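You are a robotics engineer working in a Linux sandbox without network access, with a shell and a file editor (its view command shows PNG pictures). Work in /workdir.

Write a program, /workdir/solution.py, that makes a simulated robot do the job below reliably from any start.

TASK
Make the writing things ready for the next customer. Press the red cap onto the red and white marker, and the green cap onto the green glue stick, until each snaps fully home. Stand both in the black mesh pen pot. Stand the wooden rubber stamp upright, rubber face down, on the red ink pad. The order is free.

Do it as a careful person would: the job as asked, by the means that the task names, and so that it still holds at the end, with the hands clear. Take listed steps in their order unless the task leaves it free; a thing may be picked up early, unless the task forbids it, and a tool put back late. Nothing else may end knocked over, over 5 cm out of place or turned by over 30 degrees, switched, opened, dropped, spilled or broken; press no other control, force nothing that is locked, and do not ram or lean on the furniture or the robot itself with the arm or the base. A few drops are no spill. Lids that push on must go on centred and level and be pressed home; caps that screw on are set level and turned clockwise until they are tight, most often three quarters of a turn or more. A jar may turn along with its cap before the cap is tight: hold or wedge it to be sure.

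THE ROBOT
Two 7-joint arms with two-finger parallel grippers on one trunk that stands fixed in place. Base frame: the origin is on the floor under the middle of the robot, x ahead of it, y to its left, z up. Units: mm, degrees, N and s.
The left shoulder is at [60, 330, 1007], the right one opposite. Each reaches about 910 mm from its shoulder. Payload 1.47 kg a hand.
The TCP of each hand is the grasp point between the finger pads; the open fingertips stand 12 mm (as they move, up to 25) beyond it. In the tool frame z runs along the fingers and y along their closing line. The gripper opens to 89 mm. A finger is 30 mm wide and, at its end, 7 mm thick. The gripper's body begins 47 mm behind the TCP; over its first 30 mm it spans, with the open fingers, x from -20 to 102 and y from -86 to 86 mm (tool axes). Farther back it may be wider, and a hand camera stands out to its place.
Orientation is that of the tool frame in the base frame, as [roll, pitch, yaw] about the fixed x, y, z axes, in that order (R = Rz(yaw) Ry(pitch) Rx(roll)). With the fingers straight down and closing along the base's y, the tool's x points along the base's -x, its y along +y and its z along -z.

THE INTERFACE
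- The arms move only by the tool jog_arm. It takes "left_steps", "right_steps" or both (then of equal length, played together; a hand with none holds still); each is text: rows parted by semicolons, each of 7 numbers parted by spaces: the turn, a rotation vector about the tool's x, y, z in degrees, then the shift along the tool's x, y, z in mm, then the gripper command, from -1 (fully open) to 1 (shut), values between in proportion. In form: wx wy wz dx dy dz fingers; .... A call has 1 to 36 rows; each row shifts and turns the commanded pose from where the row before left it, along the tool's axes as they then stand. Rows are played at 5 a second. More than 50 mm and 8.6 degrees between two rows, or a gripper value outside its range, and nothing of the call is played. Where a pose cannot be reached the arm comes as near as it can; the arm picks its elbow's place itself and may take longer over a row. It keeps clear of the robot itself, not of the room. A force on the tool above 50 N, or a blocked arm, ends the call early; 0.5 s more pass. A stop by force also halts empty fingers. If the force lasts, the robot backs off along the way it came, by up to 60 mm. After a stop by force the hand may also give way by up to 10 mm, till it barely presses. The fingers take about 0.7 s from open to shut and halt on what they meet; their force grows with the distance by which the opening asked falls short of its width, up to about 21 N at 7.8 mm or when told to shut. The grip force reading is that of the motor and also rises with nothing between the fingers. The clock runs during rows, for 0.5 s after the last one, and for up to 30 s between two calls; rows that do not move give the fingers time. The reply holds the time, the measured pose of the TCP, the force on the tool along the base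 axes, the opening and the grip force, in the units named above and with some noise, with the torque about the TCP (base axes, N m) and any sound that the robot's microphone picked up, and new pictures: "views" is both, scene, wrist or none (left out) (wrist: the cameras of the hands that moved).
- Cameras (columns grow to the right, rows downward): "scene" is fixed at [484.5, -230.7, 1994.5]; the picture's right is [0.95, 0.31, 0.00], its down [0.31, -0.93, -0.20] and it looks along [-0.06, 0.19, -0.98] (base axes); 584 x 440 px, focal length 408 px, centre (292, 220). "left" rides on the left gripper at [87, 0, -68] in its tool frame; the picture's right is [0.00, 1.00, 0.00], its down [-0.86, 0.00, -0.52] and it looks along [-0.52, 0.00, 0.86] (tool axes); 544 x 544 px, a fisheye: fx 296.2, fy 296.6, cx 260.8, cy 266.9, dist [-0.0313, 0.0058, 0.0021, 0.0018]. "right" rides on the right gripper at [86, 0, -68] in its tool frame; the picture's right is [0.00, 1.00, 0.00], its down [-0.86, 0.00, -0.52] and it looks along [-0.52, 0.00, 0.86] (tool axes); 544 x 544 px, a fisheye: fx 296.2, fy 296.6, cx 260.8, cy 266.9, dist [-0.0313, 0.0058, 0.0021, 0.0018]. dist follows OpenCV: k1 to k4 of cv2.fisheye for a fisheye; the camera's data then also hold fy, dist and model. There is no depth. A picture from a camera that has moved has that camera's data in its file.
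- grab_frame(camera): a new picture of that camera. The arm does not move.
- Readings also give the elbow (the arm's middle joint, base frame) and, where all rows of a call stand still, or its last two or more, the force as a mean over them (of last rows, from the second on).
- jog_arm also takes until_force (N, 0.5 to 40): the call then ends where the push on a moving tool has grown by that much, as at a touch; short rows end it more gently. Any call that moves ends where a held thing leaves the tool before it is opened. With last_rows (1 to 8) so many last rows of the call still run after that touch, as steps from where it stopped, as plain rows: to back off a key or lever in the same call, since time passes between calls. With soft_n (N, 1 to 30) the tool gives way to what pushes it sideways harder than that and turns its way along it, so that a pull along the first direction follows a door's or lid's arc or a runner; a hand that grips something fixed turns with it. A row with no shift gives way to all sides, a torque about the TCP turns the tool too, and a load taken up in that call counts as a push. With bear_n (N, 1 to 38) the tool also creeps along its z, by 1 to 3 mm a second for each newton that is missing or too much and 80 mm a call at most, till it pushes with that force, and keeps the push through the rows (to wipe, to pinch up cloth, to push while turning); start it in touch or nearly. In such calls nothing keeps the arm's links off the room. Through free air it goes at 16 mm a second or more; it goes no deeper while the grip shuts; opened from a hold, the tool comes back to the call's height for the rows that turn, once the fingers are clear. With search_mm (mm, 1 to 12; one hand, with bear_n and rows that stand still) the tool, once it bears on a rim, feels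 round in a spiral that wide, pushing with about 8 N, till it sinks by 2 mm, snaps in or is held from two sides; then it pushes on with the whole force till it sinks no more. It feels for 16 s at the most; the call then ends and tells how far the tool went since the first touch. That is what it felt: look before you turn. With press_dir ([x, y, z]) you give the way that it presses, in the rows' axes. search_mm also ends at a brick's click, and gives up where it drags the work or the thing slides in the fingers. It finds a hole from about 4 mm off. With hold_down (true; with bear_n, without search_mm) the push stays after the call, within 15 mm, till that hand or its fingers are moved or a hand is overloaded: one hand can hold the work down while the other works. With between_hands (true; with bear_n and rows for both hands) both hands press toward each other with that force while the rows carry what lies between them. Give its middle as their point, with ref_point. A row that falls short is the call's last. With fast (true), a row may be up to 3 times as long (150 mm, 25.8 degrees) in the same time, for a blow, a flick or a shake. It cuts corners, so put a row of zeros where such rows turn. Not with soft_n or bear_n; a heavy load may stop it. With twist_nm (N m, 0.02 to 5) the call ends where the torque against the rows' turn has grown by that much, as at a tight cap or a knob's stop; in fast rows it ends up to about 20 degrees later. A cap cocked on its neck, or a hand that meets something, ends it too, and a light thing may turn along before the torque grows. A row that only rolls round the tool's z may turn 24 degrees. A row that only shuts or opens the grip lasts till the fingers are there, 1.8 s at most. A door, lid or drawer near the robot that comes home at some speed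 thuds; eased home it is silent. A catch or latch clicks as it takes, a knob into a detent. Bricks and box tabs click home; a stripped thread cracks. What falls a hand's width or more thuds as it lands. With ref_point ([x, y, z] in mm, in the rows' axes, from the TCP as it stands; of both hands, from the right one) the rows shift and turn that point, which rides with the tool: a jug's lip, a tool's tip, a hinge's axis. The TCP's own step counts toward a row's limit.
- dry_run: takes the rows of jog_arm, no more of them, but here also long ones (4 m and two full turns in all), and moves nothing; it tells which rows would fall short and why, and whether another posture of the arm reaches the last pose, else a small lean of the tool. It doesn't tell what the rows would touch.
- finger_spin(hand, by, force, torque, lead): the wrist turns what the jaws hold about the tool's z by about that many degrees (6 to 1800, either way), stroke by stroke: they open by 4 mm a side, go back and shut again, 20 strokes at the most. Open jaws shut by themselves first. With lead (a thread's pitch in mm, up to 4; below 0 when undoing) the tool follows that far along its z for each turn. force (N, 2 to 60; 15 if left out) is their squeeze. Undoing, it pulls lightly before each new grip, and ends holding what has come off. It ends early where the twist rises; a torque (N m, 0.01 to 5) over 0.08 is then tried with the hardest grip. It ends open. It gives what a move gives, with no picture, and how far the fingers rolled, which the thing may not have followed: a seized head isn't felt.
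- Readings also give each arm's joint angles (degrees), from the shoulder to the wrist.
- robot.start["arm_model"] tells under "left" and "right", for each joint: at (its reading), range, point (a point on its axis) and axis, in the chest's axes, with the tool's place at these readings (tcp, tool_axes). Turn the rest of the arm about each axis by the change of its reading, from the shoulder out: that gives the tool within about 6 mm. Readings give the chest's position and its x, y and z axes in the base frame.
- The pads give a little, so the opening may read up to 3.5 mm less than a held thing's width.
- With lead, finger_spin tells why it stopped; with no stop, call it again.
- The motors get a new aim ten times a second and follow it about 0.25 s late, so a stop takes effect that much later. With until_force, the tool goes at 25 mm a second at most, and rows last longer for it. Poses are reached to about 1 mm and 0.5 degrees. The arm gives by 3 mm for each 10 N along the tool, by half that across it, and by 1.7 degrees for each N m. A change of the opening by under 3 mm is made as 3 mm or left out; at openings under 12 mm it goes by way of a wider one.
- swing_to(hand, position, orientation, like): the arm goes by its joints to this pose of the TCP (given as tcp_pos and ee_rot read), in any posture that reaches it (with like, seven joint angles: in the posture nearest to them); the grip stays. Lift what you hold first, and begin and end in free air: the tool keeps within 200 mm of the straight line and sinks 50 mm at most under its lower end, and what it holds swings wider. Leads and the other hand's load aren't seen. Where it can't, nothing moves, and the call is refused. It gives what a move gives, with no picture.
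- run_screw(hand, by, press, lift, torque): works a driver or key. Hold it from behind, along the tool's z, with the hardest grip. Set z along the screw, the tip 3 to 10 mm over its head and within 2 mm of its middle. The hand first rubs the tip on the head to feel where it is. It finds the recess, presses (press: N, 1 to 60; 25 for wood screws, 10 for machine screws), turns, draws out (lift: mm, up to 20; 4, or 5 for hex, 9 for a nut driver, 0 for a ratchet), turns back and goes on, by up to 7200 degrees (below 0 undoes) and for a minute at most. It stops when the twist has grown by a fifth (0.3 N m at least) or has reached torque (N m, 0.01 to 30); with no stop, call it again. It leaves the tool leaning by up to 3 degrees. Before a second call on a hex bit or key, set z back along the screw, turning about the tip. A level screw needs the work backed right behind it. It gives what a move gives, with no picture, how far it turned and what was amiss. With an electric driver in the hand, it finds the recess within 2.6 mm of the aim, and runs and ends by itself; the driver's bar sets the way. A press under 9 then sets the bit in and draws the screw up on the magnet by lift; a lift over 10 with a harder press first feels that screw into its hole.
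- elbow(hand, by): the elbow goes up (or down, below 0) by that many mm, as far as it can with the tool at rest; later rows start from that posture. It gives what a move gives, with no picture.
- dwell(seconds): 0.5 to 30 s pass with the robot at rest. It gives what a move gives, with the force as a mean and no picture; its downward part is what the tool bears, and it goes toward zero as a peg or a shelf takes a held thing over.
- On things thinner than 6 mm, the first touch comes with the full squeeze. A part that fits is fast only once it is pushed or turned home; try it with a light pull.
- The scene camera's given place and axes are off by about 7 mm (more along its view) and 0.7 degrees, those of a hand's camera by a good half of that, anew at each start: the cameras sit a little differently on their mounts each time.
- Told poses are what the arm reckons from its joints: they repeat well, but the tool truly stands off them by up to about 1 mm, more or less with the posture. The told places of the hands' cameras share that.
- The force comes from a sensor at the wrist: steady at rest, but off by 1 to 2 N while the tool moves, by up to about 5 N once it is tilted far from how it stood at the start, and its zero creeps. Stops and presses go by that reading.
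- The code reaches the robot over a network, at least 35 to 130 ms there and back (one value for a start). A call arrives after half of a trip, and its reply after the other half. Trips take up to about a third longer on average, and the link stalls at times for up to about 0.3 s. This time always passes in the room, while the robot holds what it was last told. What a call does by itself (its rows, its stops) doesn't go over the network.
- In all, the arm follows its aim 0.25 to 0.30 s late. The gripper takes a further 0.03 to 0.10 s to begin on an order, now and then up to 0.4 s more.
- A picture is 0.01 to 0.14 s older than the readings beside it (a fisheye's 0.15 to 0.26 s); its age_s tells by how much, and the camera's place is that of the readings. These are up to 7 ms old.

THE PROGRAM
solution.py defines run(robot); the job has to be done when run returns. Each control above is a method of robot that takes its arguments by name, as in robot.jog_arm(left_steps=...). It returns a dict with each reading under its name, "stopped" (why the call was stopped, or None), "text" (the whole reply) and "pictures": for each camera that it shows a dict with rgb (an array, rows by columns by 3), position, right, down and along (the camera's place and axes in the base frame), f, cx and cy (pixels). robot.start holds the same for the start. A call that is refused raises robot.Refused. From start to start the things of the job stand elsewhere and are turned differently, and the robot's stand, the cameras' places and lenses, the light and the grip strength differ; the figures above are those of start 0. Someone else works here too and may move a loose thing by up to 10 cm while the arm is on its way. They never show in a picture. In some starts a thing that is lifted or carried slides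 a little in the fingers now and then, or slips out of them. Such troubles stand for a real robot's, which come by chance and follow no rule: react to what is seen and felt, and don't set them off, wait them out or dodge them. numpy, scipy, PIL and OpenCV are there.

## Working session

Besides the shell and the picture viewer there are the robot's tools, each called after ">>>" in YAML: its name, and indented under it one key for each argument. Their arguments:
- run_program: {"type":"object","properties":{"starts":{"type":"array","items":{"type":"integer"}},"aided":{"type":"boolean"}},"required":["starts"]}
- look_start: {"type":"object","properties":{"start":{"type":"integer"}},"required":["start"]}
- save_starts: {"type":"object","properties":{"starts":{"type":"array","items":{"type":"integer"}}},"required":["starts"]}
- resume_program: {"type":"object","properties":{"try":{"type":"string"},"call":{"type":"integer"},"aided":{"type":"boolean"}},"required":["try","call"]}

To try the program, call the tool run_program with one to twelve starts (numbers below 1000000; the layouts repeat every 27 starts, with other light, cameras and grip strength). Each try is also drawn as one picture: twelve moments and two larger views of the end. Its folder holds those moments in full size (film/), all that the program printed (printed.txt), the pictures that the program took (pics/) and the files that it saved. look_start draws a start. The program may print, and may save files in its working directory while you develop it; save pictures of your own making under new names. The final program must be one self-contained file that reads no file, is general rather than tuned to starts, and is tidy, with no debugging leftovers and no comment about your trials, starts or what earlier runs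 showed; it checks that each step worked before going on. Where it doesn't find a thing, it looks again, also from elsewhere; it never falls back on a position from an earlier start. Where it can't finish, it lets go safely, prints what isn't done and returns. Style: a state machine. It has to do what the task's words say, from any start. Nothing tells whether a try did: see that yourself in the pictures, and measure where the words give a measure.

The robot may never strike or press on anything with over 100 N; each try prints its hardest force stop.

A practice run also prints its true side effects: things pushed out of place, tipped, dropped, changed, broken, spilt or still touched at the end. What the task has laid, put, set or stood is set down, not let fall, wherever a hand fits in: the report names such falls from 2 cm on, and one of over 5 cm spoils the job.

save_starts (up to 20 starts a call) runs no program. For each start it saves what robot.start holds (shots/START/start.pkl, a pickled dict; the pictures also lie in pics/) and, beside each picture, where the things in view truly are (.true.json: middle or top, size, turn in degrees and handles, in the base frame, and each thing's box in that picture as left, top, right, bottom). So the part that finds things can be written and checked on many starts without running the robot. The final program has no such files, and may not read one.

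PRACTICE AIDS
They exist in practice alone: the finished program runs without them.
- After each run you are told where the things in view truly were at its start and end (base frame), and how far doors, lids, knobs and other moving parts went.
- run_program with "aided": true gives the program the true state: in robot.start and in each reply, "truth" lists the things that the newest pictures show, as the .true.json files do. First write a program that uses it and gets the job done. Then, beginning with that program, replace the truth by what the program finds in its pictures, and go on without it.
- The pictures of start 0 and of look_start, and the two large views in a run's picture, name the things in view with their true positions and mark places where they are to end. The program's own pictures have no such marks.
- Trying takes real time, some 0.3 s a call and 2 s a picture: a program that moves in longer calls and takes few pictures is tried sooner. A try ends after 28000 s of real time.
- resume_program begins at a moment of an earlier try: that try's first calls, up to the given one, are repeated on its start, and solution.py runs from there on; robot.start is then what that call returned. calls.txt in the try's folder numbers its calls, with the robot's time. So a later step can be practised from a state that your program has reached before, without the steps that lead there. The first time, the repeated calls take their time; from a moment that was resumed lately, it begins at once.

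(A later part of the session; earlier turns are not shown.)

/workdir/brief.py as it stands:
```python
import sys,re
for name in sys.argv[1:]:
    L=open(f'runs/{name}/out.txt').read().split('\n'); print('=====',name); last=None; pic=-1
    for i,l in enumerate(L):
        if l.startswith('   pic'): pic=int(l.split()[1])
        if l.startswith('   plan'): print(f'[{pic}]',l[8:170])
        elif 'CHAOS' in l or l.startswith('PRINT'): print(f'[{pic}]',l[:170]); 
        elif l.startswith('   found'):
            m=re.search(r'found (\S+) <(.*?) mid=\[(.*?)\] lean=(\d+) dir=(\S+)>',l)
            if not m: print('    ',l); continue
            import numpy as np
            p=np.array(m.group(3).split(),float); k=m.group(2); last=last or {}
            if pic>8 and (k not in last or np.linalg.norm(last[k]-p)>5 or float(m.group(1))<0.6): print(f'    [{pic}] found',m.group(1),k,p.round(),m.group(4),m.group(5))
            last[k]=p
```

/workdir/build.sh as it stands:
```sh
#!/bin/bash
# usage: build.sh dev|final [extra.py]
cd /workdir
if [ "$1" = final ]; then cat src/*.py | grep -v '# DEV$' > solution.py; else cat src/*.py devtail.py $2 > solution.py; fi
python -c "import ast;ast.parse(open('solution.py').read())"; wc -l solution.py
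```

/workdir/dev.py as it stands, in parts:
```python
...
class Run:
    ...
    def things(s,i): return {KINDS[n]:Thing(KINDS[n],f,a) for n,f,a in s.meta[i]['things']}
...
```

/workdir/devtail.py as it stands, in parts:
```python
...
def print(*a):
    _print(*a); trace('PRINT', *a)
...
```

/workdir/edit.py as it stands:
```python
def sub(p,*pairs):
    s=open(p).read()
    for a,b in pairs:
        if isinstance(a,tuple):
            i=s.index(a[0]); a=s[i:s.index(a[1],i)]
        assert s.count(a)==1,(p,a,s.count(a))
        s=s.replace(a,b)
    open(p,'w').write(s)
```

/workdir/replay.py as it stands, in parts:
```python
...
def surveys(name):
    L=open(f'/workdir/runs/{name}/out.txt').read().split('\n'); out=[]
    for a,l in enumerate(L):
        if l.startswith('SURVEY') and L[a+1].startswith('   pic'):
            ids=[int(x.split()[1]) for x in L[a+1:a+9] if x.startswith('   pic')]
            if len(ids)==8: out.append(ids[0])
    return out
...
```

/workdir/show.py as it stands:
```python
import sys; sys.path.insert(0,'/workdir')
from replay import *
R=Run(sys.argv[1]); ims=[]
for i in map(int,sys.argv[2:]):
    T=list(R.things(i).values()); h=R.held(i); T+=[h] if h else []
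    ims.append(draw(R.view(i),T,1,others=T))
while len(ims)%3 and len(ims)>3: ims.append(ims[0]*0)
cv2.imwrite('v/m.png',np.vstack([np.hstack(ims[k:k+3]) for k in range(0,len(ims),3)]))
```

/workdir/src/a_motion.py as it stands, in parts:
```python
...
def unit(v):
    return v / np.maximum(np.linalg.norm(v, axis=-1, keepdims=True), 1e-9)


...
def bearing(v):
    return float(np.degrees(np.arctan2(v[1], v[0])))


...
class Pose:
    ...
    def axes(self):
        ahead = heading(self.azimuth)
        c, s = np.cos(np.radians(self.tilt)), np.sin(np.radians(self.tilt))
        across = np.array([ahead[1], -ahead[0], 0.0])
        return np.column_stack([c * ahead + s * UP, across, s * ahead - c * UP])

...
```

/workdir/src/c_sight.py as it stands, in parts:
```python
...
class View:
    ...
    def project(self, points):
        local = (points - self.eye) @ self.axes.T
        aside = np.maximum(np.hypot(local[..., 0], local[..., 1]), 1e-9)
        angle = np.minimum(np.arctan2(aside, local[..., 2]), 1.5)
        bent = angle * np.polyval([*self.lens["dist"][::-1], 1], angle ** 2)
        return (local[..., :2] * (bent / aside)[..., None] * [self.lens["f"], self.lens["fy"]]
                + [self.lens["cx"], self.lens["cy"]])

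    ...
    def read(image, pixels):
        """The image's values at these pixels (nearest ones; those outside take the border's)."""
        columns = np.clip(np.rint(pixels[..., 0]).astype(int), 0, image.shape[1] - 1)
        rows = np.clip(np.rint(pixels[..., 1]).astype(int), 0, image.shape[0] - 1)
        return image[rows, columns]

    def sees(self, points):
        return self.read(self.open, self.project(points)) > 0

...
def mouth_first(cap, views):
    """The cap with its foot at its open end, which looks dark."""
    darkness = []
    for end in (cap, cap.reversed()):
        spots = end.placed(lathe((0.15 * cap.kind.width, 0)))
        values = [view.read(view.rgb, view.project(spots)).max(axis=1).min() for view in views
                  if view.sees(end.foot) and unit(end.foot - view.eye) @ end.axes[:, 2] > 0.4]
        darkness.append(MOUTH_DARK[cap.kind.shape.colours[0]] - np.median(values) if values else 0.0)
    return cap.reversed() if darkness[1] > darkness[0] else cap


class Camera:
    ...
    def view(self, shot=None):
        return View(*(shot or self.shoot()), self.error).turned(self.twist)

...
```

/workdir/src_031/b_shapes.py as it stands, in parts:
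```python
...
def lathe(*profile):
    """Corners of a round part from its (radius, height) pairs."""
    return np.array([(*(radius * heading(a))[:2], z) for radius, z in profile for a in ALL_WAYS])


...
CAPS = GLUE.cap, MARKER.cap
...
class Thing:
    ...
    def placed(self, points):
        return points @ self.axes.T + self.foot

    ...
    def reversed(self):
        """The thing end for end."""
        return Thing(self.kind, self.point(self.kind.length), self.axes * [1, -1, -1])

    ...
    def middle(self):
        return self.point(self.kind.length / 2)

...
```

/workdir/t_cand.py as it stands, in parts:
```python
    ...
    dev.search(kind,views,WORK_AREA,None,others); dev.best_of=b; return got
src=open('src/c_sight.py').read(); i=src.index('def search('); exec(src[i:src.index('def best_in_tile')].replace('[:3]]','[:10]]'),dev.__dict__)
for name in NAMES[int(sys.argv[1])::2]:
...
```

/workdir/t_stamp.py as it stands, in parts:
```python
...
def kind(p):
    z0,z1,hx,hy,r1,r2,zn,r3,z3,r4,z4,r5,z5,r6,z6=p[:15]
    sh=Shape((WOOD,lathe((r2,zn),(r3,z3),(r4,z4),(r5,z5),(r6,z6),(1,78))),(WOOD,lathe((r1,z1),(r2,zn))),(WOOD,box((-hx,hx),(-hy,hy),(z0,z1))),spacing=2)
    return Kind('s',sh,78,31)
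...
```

```bash
cd /workdir; python3 brief.py 035_start74 035_start83 | cut -c1-200; grep -B8 -A3 'fell short' runs/035_start83/out.txt | cut -c1-200; grep -B12 -A1 'not where it was' runs/035_start74/out.txt | cut -c1-200
```

```text
===== 035_start74
[7] cost=14 right stamp->ink pad upend=False leeway=8 w=31 take=([ 785.1 -244.5  982. ] az=7 tilt=24) put=([670.1 -73.7 996. ] az=53 tilt=24) 1
[12] cost=4 right green cap->glue stick upend=False leeway=8 w=25 take=([ 430.5 -200.3  944. ] az=19 tilt=0) put=([ 519.2   57.2 1021.5] az=-50 tilt=0) 1
[16] cost=15 right capped glue stick->pen pot upend=False leeway=8 w=25 take=([ 519.6   58.2 1011. ] az=40 tilt=0) put=([ 412.5   65.  1015. ] az=33 tilt=0) 1
[21] cost=52 left marker->None upend=False leeway=8 w=18 take=([443.5 150.2 939.8] az=-180 tilt=40) put=([510.5 190.8 939.8] az=-78 tilt=40) 1
[26] cost=14 right marker->None upend=True leeway=8 w=18 take=([512.9 178.9 939.4] az=102 tilt=45) put=([492.  188.  978.6] az=169 tilt=-45) 1
[31] PRINT Starting over from a fresh look: the marker is not where it was.
    [39] found 0.79 stamp [673. -71. 963.] 0 -175
    [39] found 0.96 marker [513. 185. 974.] 0 -2
    [39] found 0.94 capped glue stick [414.  65. 962.] 0 18
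[39] cost=4 left red cap->marker upend=False leeway=8 w=18 take=([420.5 249.7 952. ] az=-13 tilt=0) put=([ 512.7  185.1 1053.5] az=-108 tilt=0) 1
[42] PRINT Starting over from a fresh look: the left arm stopped: stopped in row 9 (left hand): the held thing left the tool; the commanded pose is now the measured one.
    [50] found 0.95 red cap [416. 208. 919.] 90 82
[50] cost=25 left red cap->None upend=False leeway=8 w=18 take=([415.2 203.8 939.5] az=-98 tilt=20) put=([412.8 228.9 939.5] az=-135 tilt=20) 1
[55] cost=12 left red cap->None upend=True leeway=8 w=18 take=([409.5 222.1 939.4] az=44 tilt=45) put=([430.5 246.3 944.6] az=45 tilt=-45) 1
[58] PRINT Starting over from a fresh look: the left arm stopped: stopped in row 6 (left hand): the held thing left the tool; the commanded pose is now the measured one.
    [66] found 0.95 red cap [412. 221. 919.] 90 48
[66] cost=18 left red cap->None upend=True leeway=8 w=18 take=([422.  231.6 936.7] az=-132 tilt=60) put=([432.8 261.6 947.3] az=18 tilt=-30) 1
[71] cost=7 left red cap->None upend=True leeway=8 w=18 take=([435.5 256.6 945.7] az=3 tilt=-40) put=([424.8 265.8 938.7] az=-132 tilt=50) 1
[74] PRINT Starting over from a fresh look: the left arm stopped: stopped in row 31 (left hand): the held thing left the tool; the commanded pose is now the measured one.
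    [82] found 0.97 red cap [500. 354. 919.] 90 -130
[82] cost=14 left red cap->None upend=True leeway=8 w=18 take=([490.3 343.  936.7] az=50 tilt=60) put=([497.6 337.1 947.3] az=-57 tilt=-30) 1
[85] PRINT Starting over from a fresh look: the left arm stopped: stopped in row 22 (left hand): the held thing left the tool; the commanded pose is now the measured one.
    [93] found 0.96 red cap [479. 346. 919.] 90 130
[93] cost=12 left red cap->None upend=True leeway=8 w=18 take=([471.  354.9 939.4] az=-50 tilt=45) put=([499.1 334.9 944.6] az=-57 tilt=-45) 1
[98] cost=10 left red cap->marker upend=False leeway=8 w=18 take=([485.5 352.2 951.7] az=3 tilt=12) put=([ 509.9  186.2 1053.2] az=-18 tilt=12) 1
[102] cost=4 left capped marker->pen pot upend=False leeway=8 w=18 take=([ 511.4  186.1 1039. ] az=-18 tilt=0) put=([ 387.2   51.4 1043. ] az=20 tilt=0) 1
    [115] found 0.85 capped marker [389.  51. 982.] 0 8
[115] PRINT The writing things are ready.
===== 035_start83
[7] cost=12 right stamp->ink pad upend=False leeway=8 w=31 take=([ 786.6 -409.7  982. ] az=-6 tilt=24) put=([705.4 -65.4 996. ] az=22 tilt=24) 1
[12] cost=4 left green cap->glue stick upend=False leeway=8 w=25 take=([445.6 -21.9 944. ] az=-42 tilt=0) put=([ 474.5 -107.  1021.5] az=-47 tilt=0) 1
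[15] PRINT Starting over from a fresh look: the left arm stopped: stopped in row 7 (left hand): the held thing left the tool; the commanded pose is now the measured one.
    [23] found 0.80 stamp [711. -62. 963.] 0 -13
    [23] found 0.88 green cap [470. -10. 922.] 90 -148
[23] cost=16 right green cap->None upend=False leeway=8 w=31 take=([469.7 -10.3 935.8] az=122 tilt=0) put=([464.   16.  935.8] az=71 tilt=0) 1
[28] cost=12 left green cap->None upend=True leeway=8 w=25 take=([450.6  21.8 936.7] az=-20 tilt=60) put=([455.3   4.8 940.2] az=-128 tilt=-30) 1
[33] cost=24 left green cap->None upend=True leeway=8 w=25 take=([459.8   4.1 940.2] az=-113 tilt=-30) put=([428.7  25.3 936.6] az=-40 tilt=60) 1
[38] cost=30 right green cap->None upend=True leeway=8 w=25 take=([448.5   4.8 939.2] az=141 tilt=45) put=([453.1  28.8 939.5] az=131 tilt=-45) 1
[41] PRINT Starting over from a fresh look: the right arm fell short.
    [49] found 0.86 green cap [437.  14. 922.] 90 140
[49] cost=29 right green cap->None upend=True leeway=8 w=25 take=([448.    5.5 939.3] az=140 tilt=45) put=([447.5  12.9 939.5] az=191 tilt=-45) 1
[54] cost=6 right green cap->glue stick upend=False leeway=8 w=25 take=([464.5  16.1 944. ] az=71 tilt=0) put=([ 474.4 -107.4 1021.5] az=-62 tilt=0) 1
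[58] cost=20 left capped glue stick->pen pot upend=False leeway=8 w=25 take=([ 474.  -103.9 1010.7] az=-46 tilt=12) put=([ 592.2   74.2 1014.7] az=-26 tilt=12) 1
[63] cost=69 left marker->None upend=True leeway=8 w=18 take=([694.  224.2 939.4] az=-45 tilt=45) put=([451.5  -0.1 978.6] az=-128 tilt=-45) 1
[68] cost=10 left red cap->marker upend=False leeway=8 w=18 take=([754.7 303.3 951.7] az=-2 tilt=12) put=([ 462.8   16.4 1053.2] az=-38 tilt=12) 1
[72] cost=10 left capped marker->pen pot upend=False leeway=8 w=18 take=([ 463.7   14.1 1039. ] az=-38 tilt=0) put=([ 570.2   87.  1043. ] az=-25 tilt=0) 1
    [85] found 0.97 capped marker [571.  84. 982.] 0 6
    [85] found 0.82 capped glue stick [597.  71. 962.] 0 -1
[85] PRINT The writing things are ready.
CHOOSE t=353 left ([428.3  25.7 987.1] az=-40 tilt=60) q=[ 76 -14 -30 162  18 -32 -18]
   plan cost=30 right green cap->None upend=True leeway=8 w=25 take=([448.5   4.8 939.2] az=141 tilt=45) put=([453.1  28.8 939.5] az=131 tilt=-45) 1
TAKE t=359 right ([ 400. -430. 1250.] az=-15 tilt=31) q=[ 24 -46 -19 115 -25  79  20]
   pic 39 right
   pic 40 right
   refit green cap 0.99 [-0.3  1.   0. ]
   pic 41 right
CARRY t=382 right ([448.2   5.9 989.2] az=141 tilt=45) q=[147 -59 -94  94 -14  81 -89]
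PRINT Starting over from a fresh look: the right arm fell short.
RECOVER t=385 right ([452.5  24.9 988.9] az=132 tilt=-31) q=[175 -48 -92  94 -70 107 -48]
SURVEY t=398 right ([ 448.2    5.9 1100. ] az=141 tilt=45) q=[157 -76 -67  78 -34 102 -66]
   pic 42 left
TAKE t=280 right ([ 400. -430. 1250.] az=-15 tilt=31) q=[-17 -41   0 117   1  73  -2]
   pic 27 right
   pic 28 right
   refit marker 0.94 [-0.3 -2.8  0. ]
   pic 29 right
CARRY t=300 right ([512.6 176.1 989.4] az=102 tilt=45) q=[ 30  28  10  88  46  52 -90]
   pic 30 right
   change marker 0.00 17.60
SET_DOWN t=311 right ([ 491.7  188.1 1010.5] az=169 tilt=-45) q=[ 74  30 -16  81 -40  61 -90]
   touch True 1.85 [0.3 0.5 0.6]
   pic 31 right
   refit marker 0.00 [0. 0. 0.]
PRINT Starting over from a fresh look: the marker is not where it was.
RECOVER t=321 right ([ 451.4  139.7 1100. ] az=169 tilt=0) q=[  51   35   -2   45    1  100 -119]
```

```bash
cd /workdir; for r in runs/035_*; do echo $r swings=$(grep -c swing_to $r/calls.txt) maxq1=$(grep -o 'q=\[ *-\?[0-9]*' $r/out.txt | tr -d 'q=[ -' | sort -n | tail -1) $(grep -E 'pressed' $r/out.txt | awk '{print $2,$3}' | tr '\n' ' '); done
```

```text
runs/035_start72 swings=0 maxq1=61 snap -0.50 snap -0.50
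runs/035_start73 swings=1 maxq1=94 snap 0.50 snap -0.20
runs/035_start74 swings=0 maxq1=74 snap -0.10 snap 0.20
runs/035_start75 swings=0 maxq1=63 snap 0.30 snap 0.10
runs/035_start76 swings=0 maxq1=40 snap -0.50 snap -0.10
runs/035_start77 swings=0 maxq1=48 snap -0.20 snap -0.20
runs/035_start78 swings=1 maxq1=58 snap 0.10 snap -0.60
runs/035_start79 swings=0 maxq1=47 snap -0.30 snap -0.10
runs/035_start80 swings=1 maxq1=39 snap -0.70 snap -0.20
runs/035_start81 swings=0 maxq1=37 snap -0.20 snap -0.30
runs/035_start82 swings=0 maxq1=40 snap -0.30 snap 0.00
runs/035_start83 swings=2 maxq1=175 snap -0.40 snap 0.50
```

```bash
cd /workdir; grep -B9 -A1 'held thing left' runs/035_start74/out.txt | cut -c1-200; cat replay.py | head -40
```

```text
   found 0.94 <capped glue stick mid=[414.1  65.1 962.5] lean=0 dir=18>
CHOOSE t=371 right ([ 400. -430. 1250.] az=-15 tilt=31) q=[ -7 -40  -5 115  -6  74   4]
   plan cost=4 left red cap->marker upend=False leeway=8 w=18 take=([420.5 249.7 952. ] az=-13 tilt=0) put=([ 512.7  185.1 1053.5] az=-108 tilt=0) 1
TAKE t=371 left ([ 400.  430. 1250.] az=15 tilt=31) q=[-10 -41  -4 117  -4  73   2]
   pic 40 left
   pic 41 left
   refit red cap 0.99 [-0.4  0.5  0. ]
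   pic 42 left
CARRY t=395 left ([ 420.1  250.3 1002. ] az=-13 tilt=0) q=[  4 -21   8 132   3  69  -3]
PRINT Starting over from a fresh look: the left arm stopped: stopped in row 9 (left hand): the held thing left the tool; the commanded pose is now the measured one.
RECOVER t=397 left ([ 419.5  250.3 1088.1] az=-13 tilt=0) q=[  3 -21   7 118   3  83  -3]
--
   refit red cap 0.99 [ 2.1 -1.4  0. ]
CHOOSE t=489 left ([412.3 228.4 989.3] az=-135 tilt=20) q=[  46  -14  -36  125    8   78 -127]
   plan cost=12 left red cap->None upend=True leeway=8 w=18 take=([409.5 222.1 939.4] az=44 tilt=45) put=([430.5 246.3 944.6] az=45 tilt=-45) 1
TAKE t=489 left ([412.3 228.4 989.3] az=-135 tilt=20) q=[  46  -14  -36  125    8   78 -127]
   pic 56 left
   pic 57 left
   refit red cap 0.99 [-0.5 -0.5  0. ]
   pic 58 left
CARRY t=513 left ([409.  221.6 989.4] az=44 tilt=45) q=[-29 -60  62 151  12  46  62]
PRINT Starting over from a fresh look: the left arm stopped: stopped in row 6 (left hand): the held thing left the tool; the commanded pose is now the measured one.
RECOVER t=514 left ([416.  229.9 990. ] az=44 tilt=12) q=[-31 -36  45 138  17  63  46]
--
   refit red cap 0.95 [-0.2 -0.5  0. ]
CHOOSE t=609 left ([ 433.3  261.7 1100. ] az=18 tilt=0) q=[ 16 -19  -5 114  -1  85  30]
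   plan cost=7 left red cap->None upend=True leeway=8 w=18 take=([435.5 256.6 945.7] az=3 tilt=-40) put=([424.8 265.8 938.7] az=-132 tilt=50) 1
TAKE t=609 left ([ 433.3  261.7 1100. ] az=18 tilt=0) q=[ 16 -19  -5 114  -1  85  30]
   pic 72 left
   pic 73 left
   refit red cap 0.99 [-2.3  0.5  0. ]
   pic 74 left
CARRY t=629 left ([ 433.1  257.1 1000. ] az=3 tilt=-40) q=[ 14  15  -8  94   8 110   8]
PRINT Starting over from a fresh look: the left arm stopped: stopped in row 31 (left hand): the held thing left the tool; the commanded pose is now the measured one.
RECOVER t=636 left ([ 424.6  265.3 1001.4] az=-132 tilt=50) q=[  33   13  -47  106   34  109 -151]
--
   found 0.95 <capped glue stick mid=[414.2  65.4 962.5] lean=0 dir=5>
CHOOSE t=686 left ([ 400.  430. 1250.] az=15 tilt=31) q=[-28 -41   5 116   8  74  -8]
   plan cost=14 left red cap->None upend=True leeway=8 w=18 take=([490.3 343.  936.7] az=50 tilt=60) put=([497.6 337.1 947.3] az=-57 tilt=-30) 1
TAKE t=686 left ([ 400.  430. 1250.] az=15 tilt=31) q=[-28 -41   5 116   8  74  -8]
   pic 83 left
   pic 84 left
   refit red cap 0.99 [-1.  -0.2  0. ]
   pic 85 left
CARRY t=712 left ([489.2 342.9 986.7] az=50 tilt=60) q=[-58 -62  74 155  10  19  61]
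PRINT Starting over from a fresh look: the left arm stopped: stopped in row 22 (left hand): the held thing left the tool; the commanded pose is now the measured one.
RECOVER t=716 left ([497.2 337.4 979.3] az=-57 tilt=-30) q=[-11  10  23 104 -24  90 -39]
from dev import *
import dev,re,time
class Fake:
    class Refused(Exception): pass
    def __init__(s,n):
        p=f'/workdir/shots/{n}/start.pkl'
        s.start=pickle.load(open(p if os.path.exists(p) else f'/workdir/shots/{n%27}/start.pkl','rb'))
def surveys(name):
    L=open(f'/workdir/runs/{name}/out.txt').read().split('\n'); out=[]
    for a,l in enumerate(L):
        if l.startswith('SURVEY') and L[a+1].startswith('   pic'):
            ids=[int(x.split()[1]) for x in L[a+1:a+9] if x.startswith('   pic')]
            if len(ids)==8: out.append(ids[0])
    return out
def replay(name,i,before=None,R=None):
    R=R or Run(name); j=Job(Fake(int(name.split('start')[-1])))
    j.things=R.things(i) if before is None else before
    for p in PENS:
        if p.capped in j.things or (i>8 and not {p.cap,p.stick}&set(j.things)): j.offered.add(p); j.snapped.add(p)
    j.park=lambda a:None
    def tour(arm):
        ks=[k for k in range(i,i+8) if R.meta[k]['side']==arm.side]
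        j.cameras[arm].error=R.meta[ks[-1]]['error']
        return [(R.pic(k),R.meta[k]['tool'],R.meta[k]['opening']) for k in ks]
    j.tour=tour
    j.survey(); return j
```

```bash
cd /workdir; python3 show.py 035_start74 42 58 74 85 47 64; grep -n 'pic\|change' runs/035_start74/out.txt | sed -n '45,100p' | tr '\n' ';' | cut -c1-1500
```

```text
111:   pic 39 right;128:   pic 40 left;129:   pic 41 left;131:   pic 42 left;136:   pic 43 left;137:   pic 44 left;138:   pic 45 left;139:   pic 46 left;140:   pic 47 right;141:   pic 48 right;142:   pic 49 right;143:   pic 50 right;160:   pic 51 left;161:   pic 52 left;163:   pic 53 left;165:   pic 54 left;166:   change red cap 0.00 17.60;169:   pic 55 left;174:   pic 56 left;175:   pic 57 left;177:   pic 58 left;182:   pic 59 left;183:   pic 60 left;184:   pic 61 left;185:   pic 62 left;186:   pic 63 right;187:   pic 64 right;188:   pic 65 right;189:   pic 66 right;206:   pic 67 left;207:   pic 68 left;209:   pic 69 left;211:   pic 70 left;212:   change red cap 0.00 17.60;215:   pic 71 left;220:   pic 72 left;221:   pic 73 left;223:   pic 74 left;228:   pic 75 left;229:   pic 76 left;230:   pic 77 left;231:   pic 78 left;232:   pic 79 right;233:   pic 80 right;234:   pic 81 right;235:   pic 82 right;252:   pic 83 left;253:   pic 84 left;255:   pic 85 left;260:   pic 86 left;261:   pic 87 left;262:   pic 88 left;263:   pic 89 left;264:   pic 90 right;265:   pic 91 right;266:   pic 92 right;
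```

View /workdir/v/m.png

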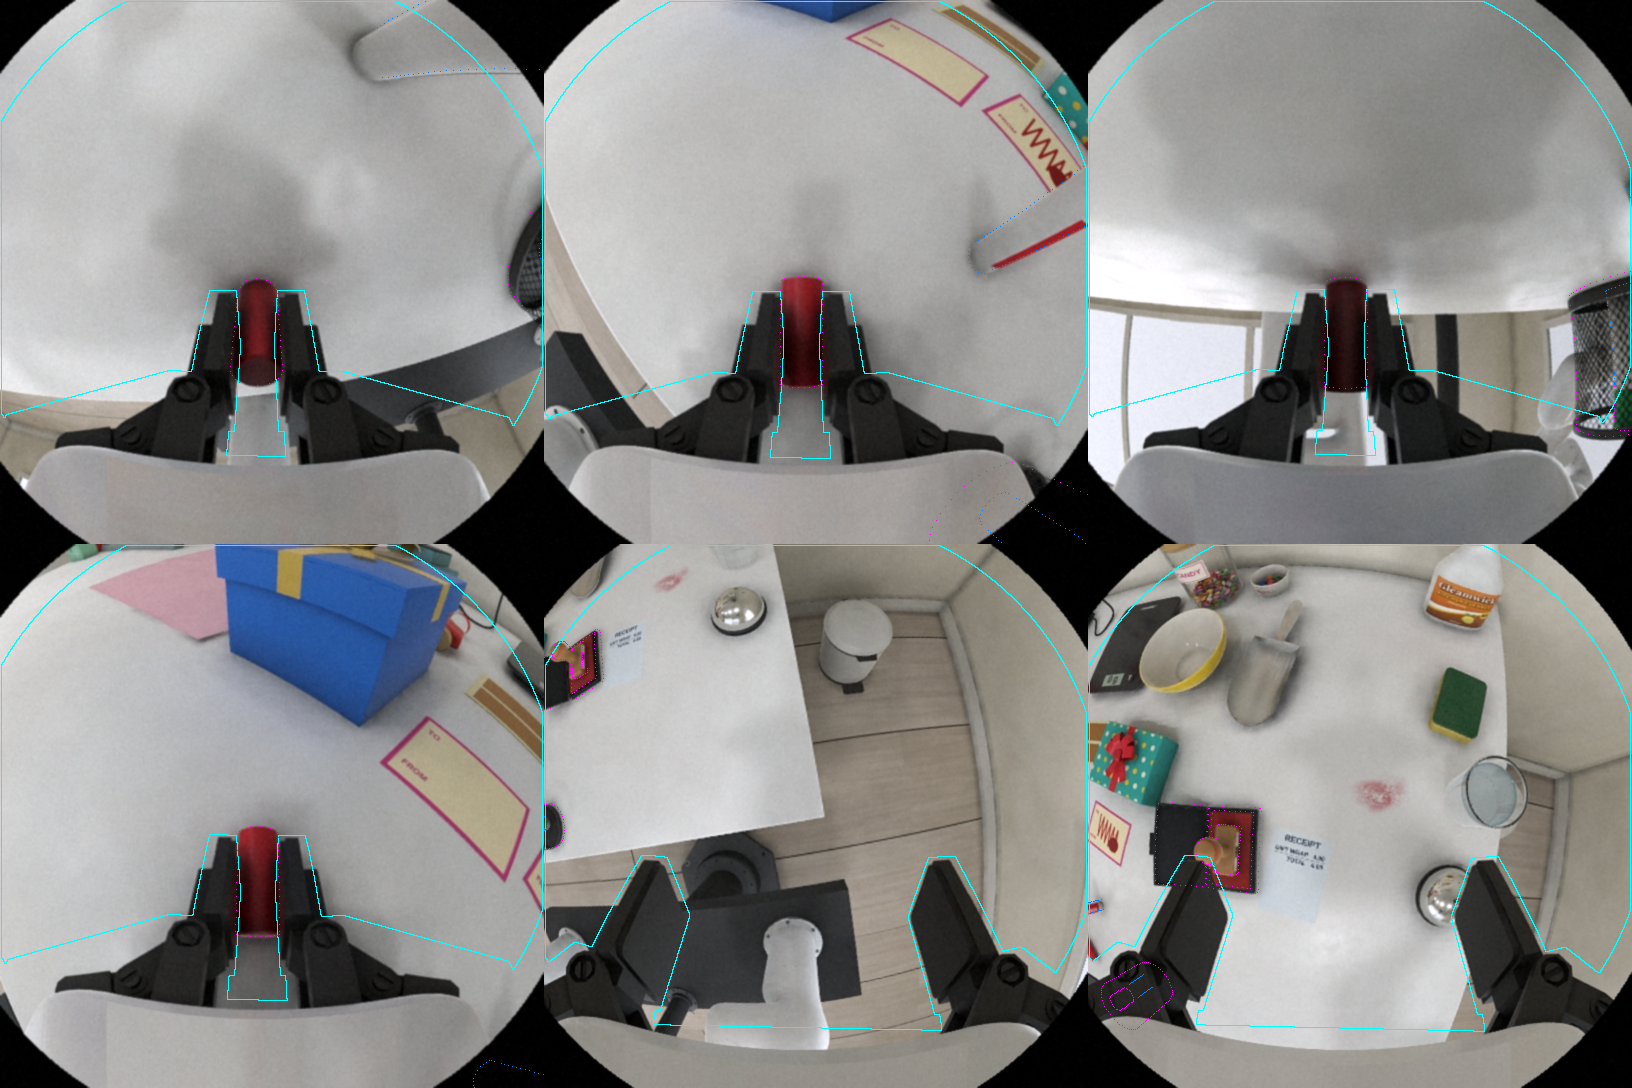

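```bash
cd /workdir; cat > t_mouth.py <<'EOF'
from replay import *
import glob
def ends(cap,views):
    out=[]
    for end in (cap,cap.reversed()):
        spots=end.placed(lathe((0.15*cap.kind.width,0))); row=[]
        for v in views:
            c=unit(end.foot-v.eye)@end.axes[:,2]
            if v.sees(end.foot) and c>0.3:
                row.append((round(float(c),2),int(np.linalg.norm(end.foot-v.eye)),int(v.read(v.rgb,v.project(spots)).max(axis=1).min())))
        out.append(row)
    return out
tiles=[]
for name in sys.argv[1:]:
    R=Run(name)
    for i in surveys(name):
        if i+8>=len(R.meta): continue
        T=R.things(i+8)
        for k in CAPS:
            if k in T and T[k].lies:
                views=[R.view(j) for j in range(i,i+8)]
                print(name,i,k,T[k].middle.round(),round(bearing(T[k].axes[:,2])))
                a,b=ends(T[k],views); print('   foot',a); print('   top ',b)
                row=[]
                for v in views:
                    p=v.project(T[k].middle); f=v.project(T[k].foot)
                    M=np.array([[5,0,100-5*p[0]],[0,5,100-5*p[1]]])
                    im=cv2.warpAffine(v.rgb[...,::-1].copy(),M,(200,200),flags=cv2.INTER_CUBIC)
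                    cv2.circle(im,tuple(np.int32(100+5*1.6*(f-p))),3,(255,0,0),-1); row.append(im)
                tiles.append(np.hstack(row))
cv2.imwrite('v/m.png',np.vstack(tiles))
EOF
python3 t_mouth.py 035_start74 035_start83
```

```text
035_start74 43 red cap [416. 208. 919.] -98
   foot [(0.4, 426, 67)]
   top  [(0.62, 485, 118), (0.61, 452, 120)]
035_start74 59 red cap [412. 221. 919.] 48
   foot [(0.33, 421, 143), (0.38, 430, 141)]
   top  []
035_start74 75 red cap [500. 354. 919.] -130
   foot []
   top  [(0.43, 522, 137), (0.6, 549, 116), (0.43, 516, 124), (0.54, 487, 122)]
035_start74 86 red cap [479. 346. 919.] 130
   foot [(0.39, 419, 44), (0.37, 418, 57)]
   top  []
035_start83 16 green cap [470. -10. 922.] -148
   foot []
   top  []
035_start83 42 green cap [437.  14. 922.] -40
   foot [(0.48, 550, 56)]
   top  [(0.41, 568, 86), (0.72, 534, 77), (0.33, 397, 83)]
```

View /workdir/v/m.png

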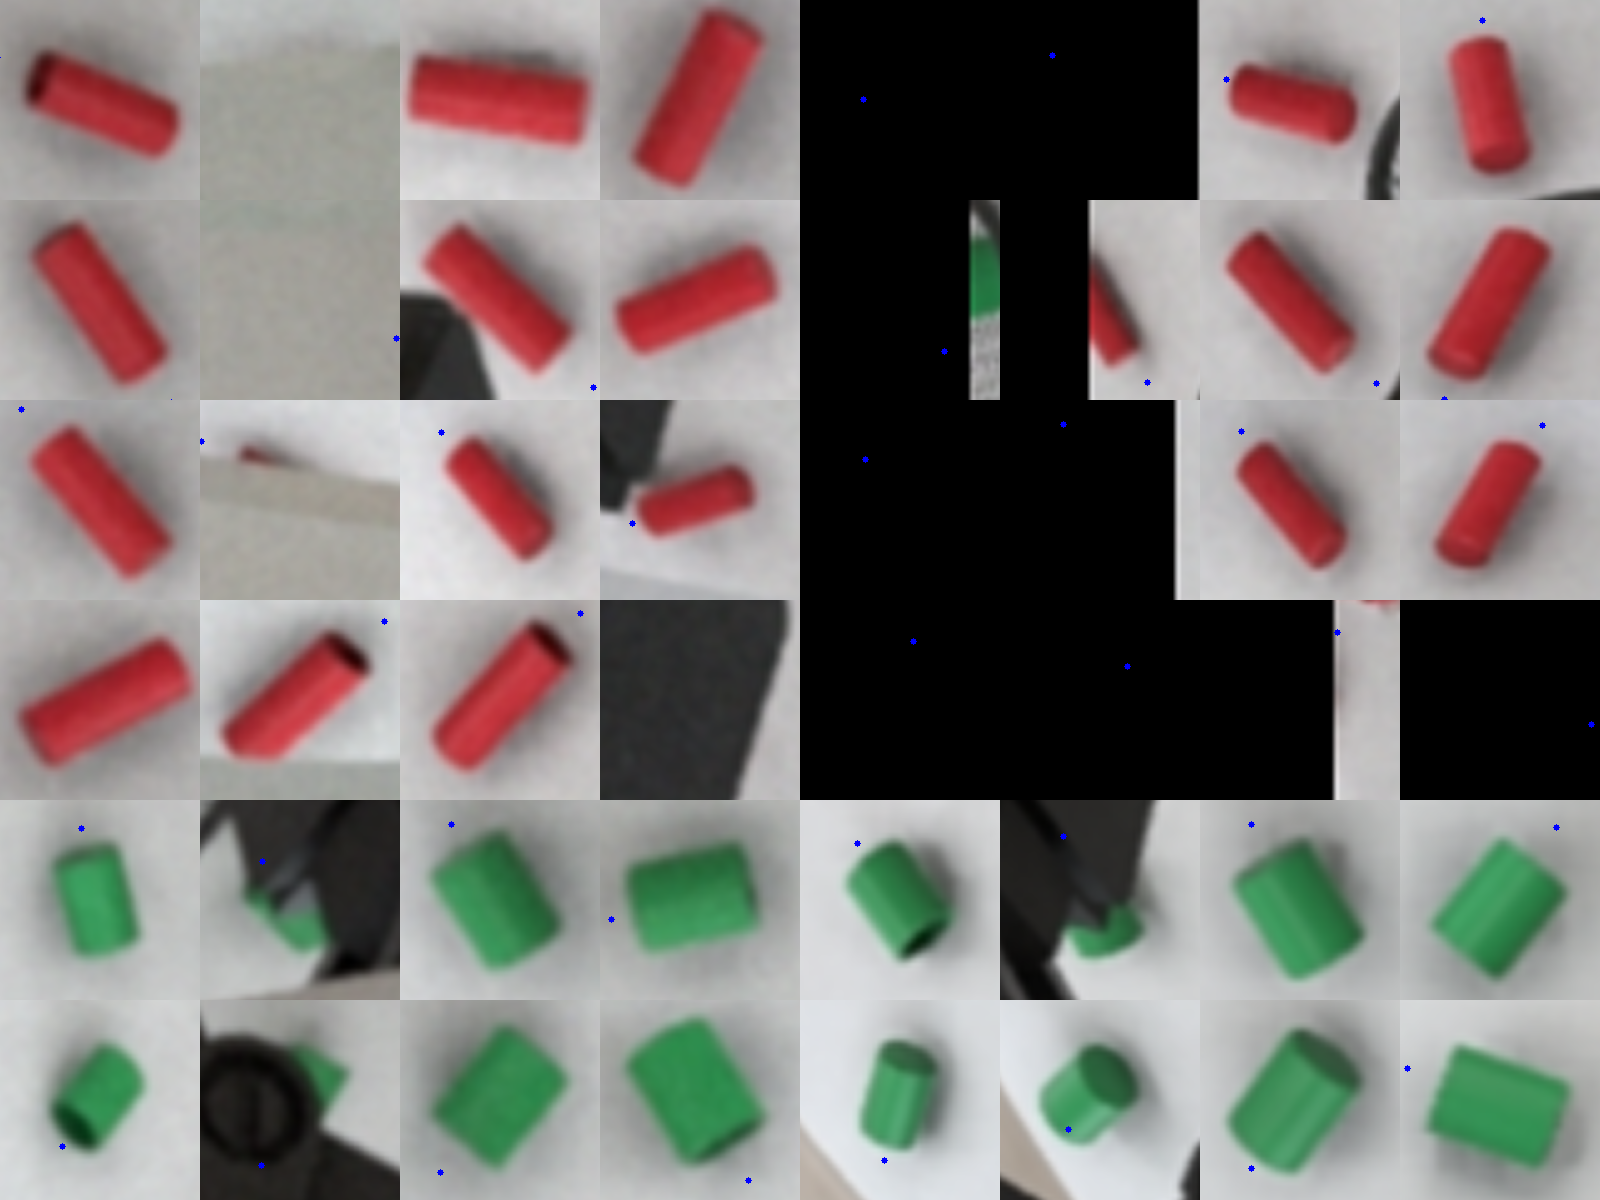

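```bash
cd /workdir; python3 - <<'EOF'
from edit import sub
sub('src/c_sight.py',('@ end.axes[:, 2] > 0.4]','@ end.axes[:, 2] > 0.3]'))
EOF
./build.sh final; python3 - <<'EOF'
import ast,re,collections
src=open('/workdir/solution.py').read(); t=ast.parse(src)
words=collections.Counter(re.findall(r'[A-Za-z_]\w*',src))
defs=set()
for n in ast.walk(t):
    if isinstance(n,(ast.FunctionDef,ast.ClassDef)): defs.add(n.name)
    elif isinstance(n,ast.Name) and isinstance(n.ctx,ast.Store): defs.add(n.id)
    elif isinstance(n,ast.Attribute) and isinstance(n.ctx,ast.Store): defs.add(n.attr)
    elif isinstance(n,ast.alias): defs.add((n.asname or n.name).split('.')[0])
print('used once:',[d for d in defs if words[d]<2])
for f in ast.walk(t):
    if isinstance(f,ast.FunctionDef):
        st={n.id for n in ast.walk(f) if isinstance(n,ast.Name) and isinstance(n.ctx,ast.Store)}|{a.arg for a in f.args.args}
        ld={n.id for n in ast.walk(f) if isinstance(n,ast.Name) and isinstance(n.ctx,ast.Load)}
        u=st-ld-{'_','self'}
        if u: print(f.name,u)
EOF
awk 'length>120{print FNR}' solution.py; grep -n 'open(\|truth\|DEV\|practice\|start [0-9]' solution.py; grep -n '#' solution.py | grep -v '# ---' | cut -c1-170
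```

```text
1716 solution.py
used once: ['__repr__', 'set_down', 'report', 'choose']
24:# Geometry
96:# The arms
106:EASY_POSTURE = [0, -40, 0, 115, 0, 75, 0]  # joint angles with the elbow up and nothing twisted
107:TURNED_OVER = 110.0  # the twist from which the shoulder may soon be at its end
147:    # Readings
182:    # Reach
240:    # Moves
336:# The things, as convex parts of one colour each
344:THINNEST = 0.008  # radians; what looks thinner than this is lost in a picture's blur
430:    pinch: float = 0.0  # how far from its foot it is held when it stands
431:    waist: float = 0.0  # and when it lies
454:    shoulder: float  # the top of the body, where the cap's rim is at home
455:    step: float  # the top of the neck, where the rim may catch on its way
572:# Sight
744:MOUTH_DARK = {RED: 95, GREEN: 60}  # the brightness that parts a cap's open end from its closed one
923:# The room
929:# How far a hand keeps from the job's things and from clutter, and how much wider than its load it opens.
1014:# Plans
1020:BLOCK_END = np.array([0.0, 0.0, 39.0])  # where the stamp's axis lies when the pads hold one end of its block
1021:HANDY = 550.0  # how far from its shoulder a hand works well with the fingers straight down
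1232:# The job
1235:# Poses (x, outward y, z, outward azimuth, tilt) from which each hand looks over the counter.
1242:FOUND = 0.48  # the match from which a thing counts as found
1243:STILL_THERE = 0.4  # as still where it was
1244:GONE = 0.2  # and below which it is missed in passing
1245:MAX_ERRANDS = 25  # for each of the three tasks
1271:        self.things = {}  # by kind; what a hand holds is not among them
1273:        self.offered, self.snapped = set(), set()  # pens whose cap was put on, and pressed home
1274:        self.doubted = set()  # kinds that have been missed in passing once
1278:        self.failed = []  # plans that came to nothing
1279:        self.bumps = []  # where the fingertips were when the hand met something unforeseen
1280:        self.held = None  # the load, in tool coordinates
1281:        self.imprint = None  # the view in which it sat that way
1294:    # States
1483:    # What is done and what is next
1560:    # Moves
1624:    # Looks
```

```bash
cd /workdir; python3 - <<'EOF'
p='src/a_motion.py'; s=open(p).read()
doc='''"""Cap the marker and the glue stick, stand them in the pen pot, and stand the stamp on the ink pad.

The job is a state machine (class Job, at the end):

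    SURVEY -> CHOOSE -> TAKE -> CARRY -> SET_DOWN [-> SEAT -> PRESS] -> CHOOSE ... -> SURVEY -> REPORT

The things are found by fitting their outlines to the hand cameras' pictures. Each step is checked
by sight, touch or sound; one that fails leads through RECOVER to a new SURVEY.
"""

'''
assert s.startswith('import contextlib')
open(p,'w').write(doc+s)
EOF
./build.sh final; cp solution.py final_a.py; md5sum solution.py
```

```text
1726 solution.py
119ea2a64976b3b0262a5a8e60729bf2  solution.py
```

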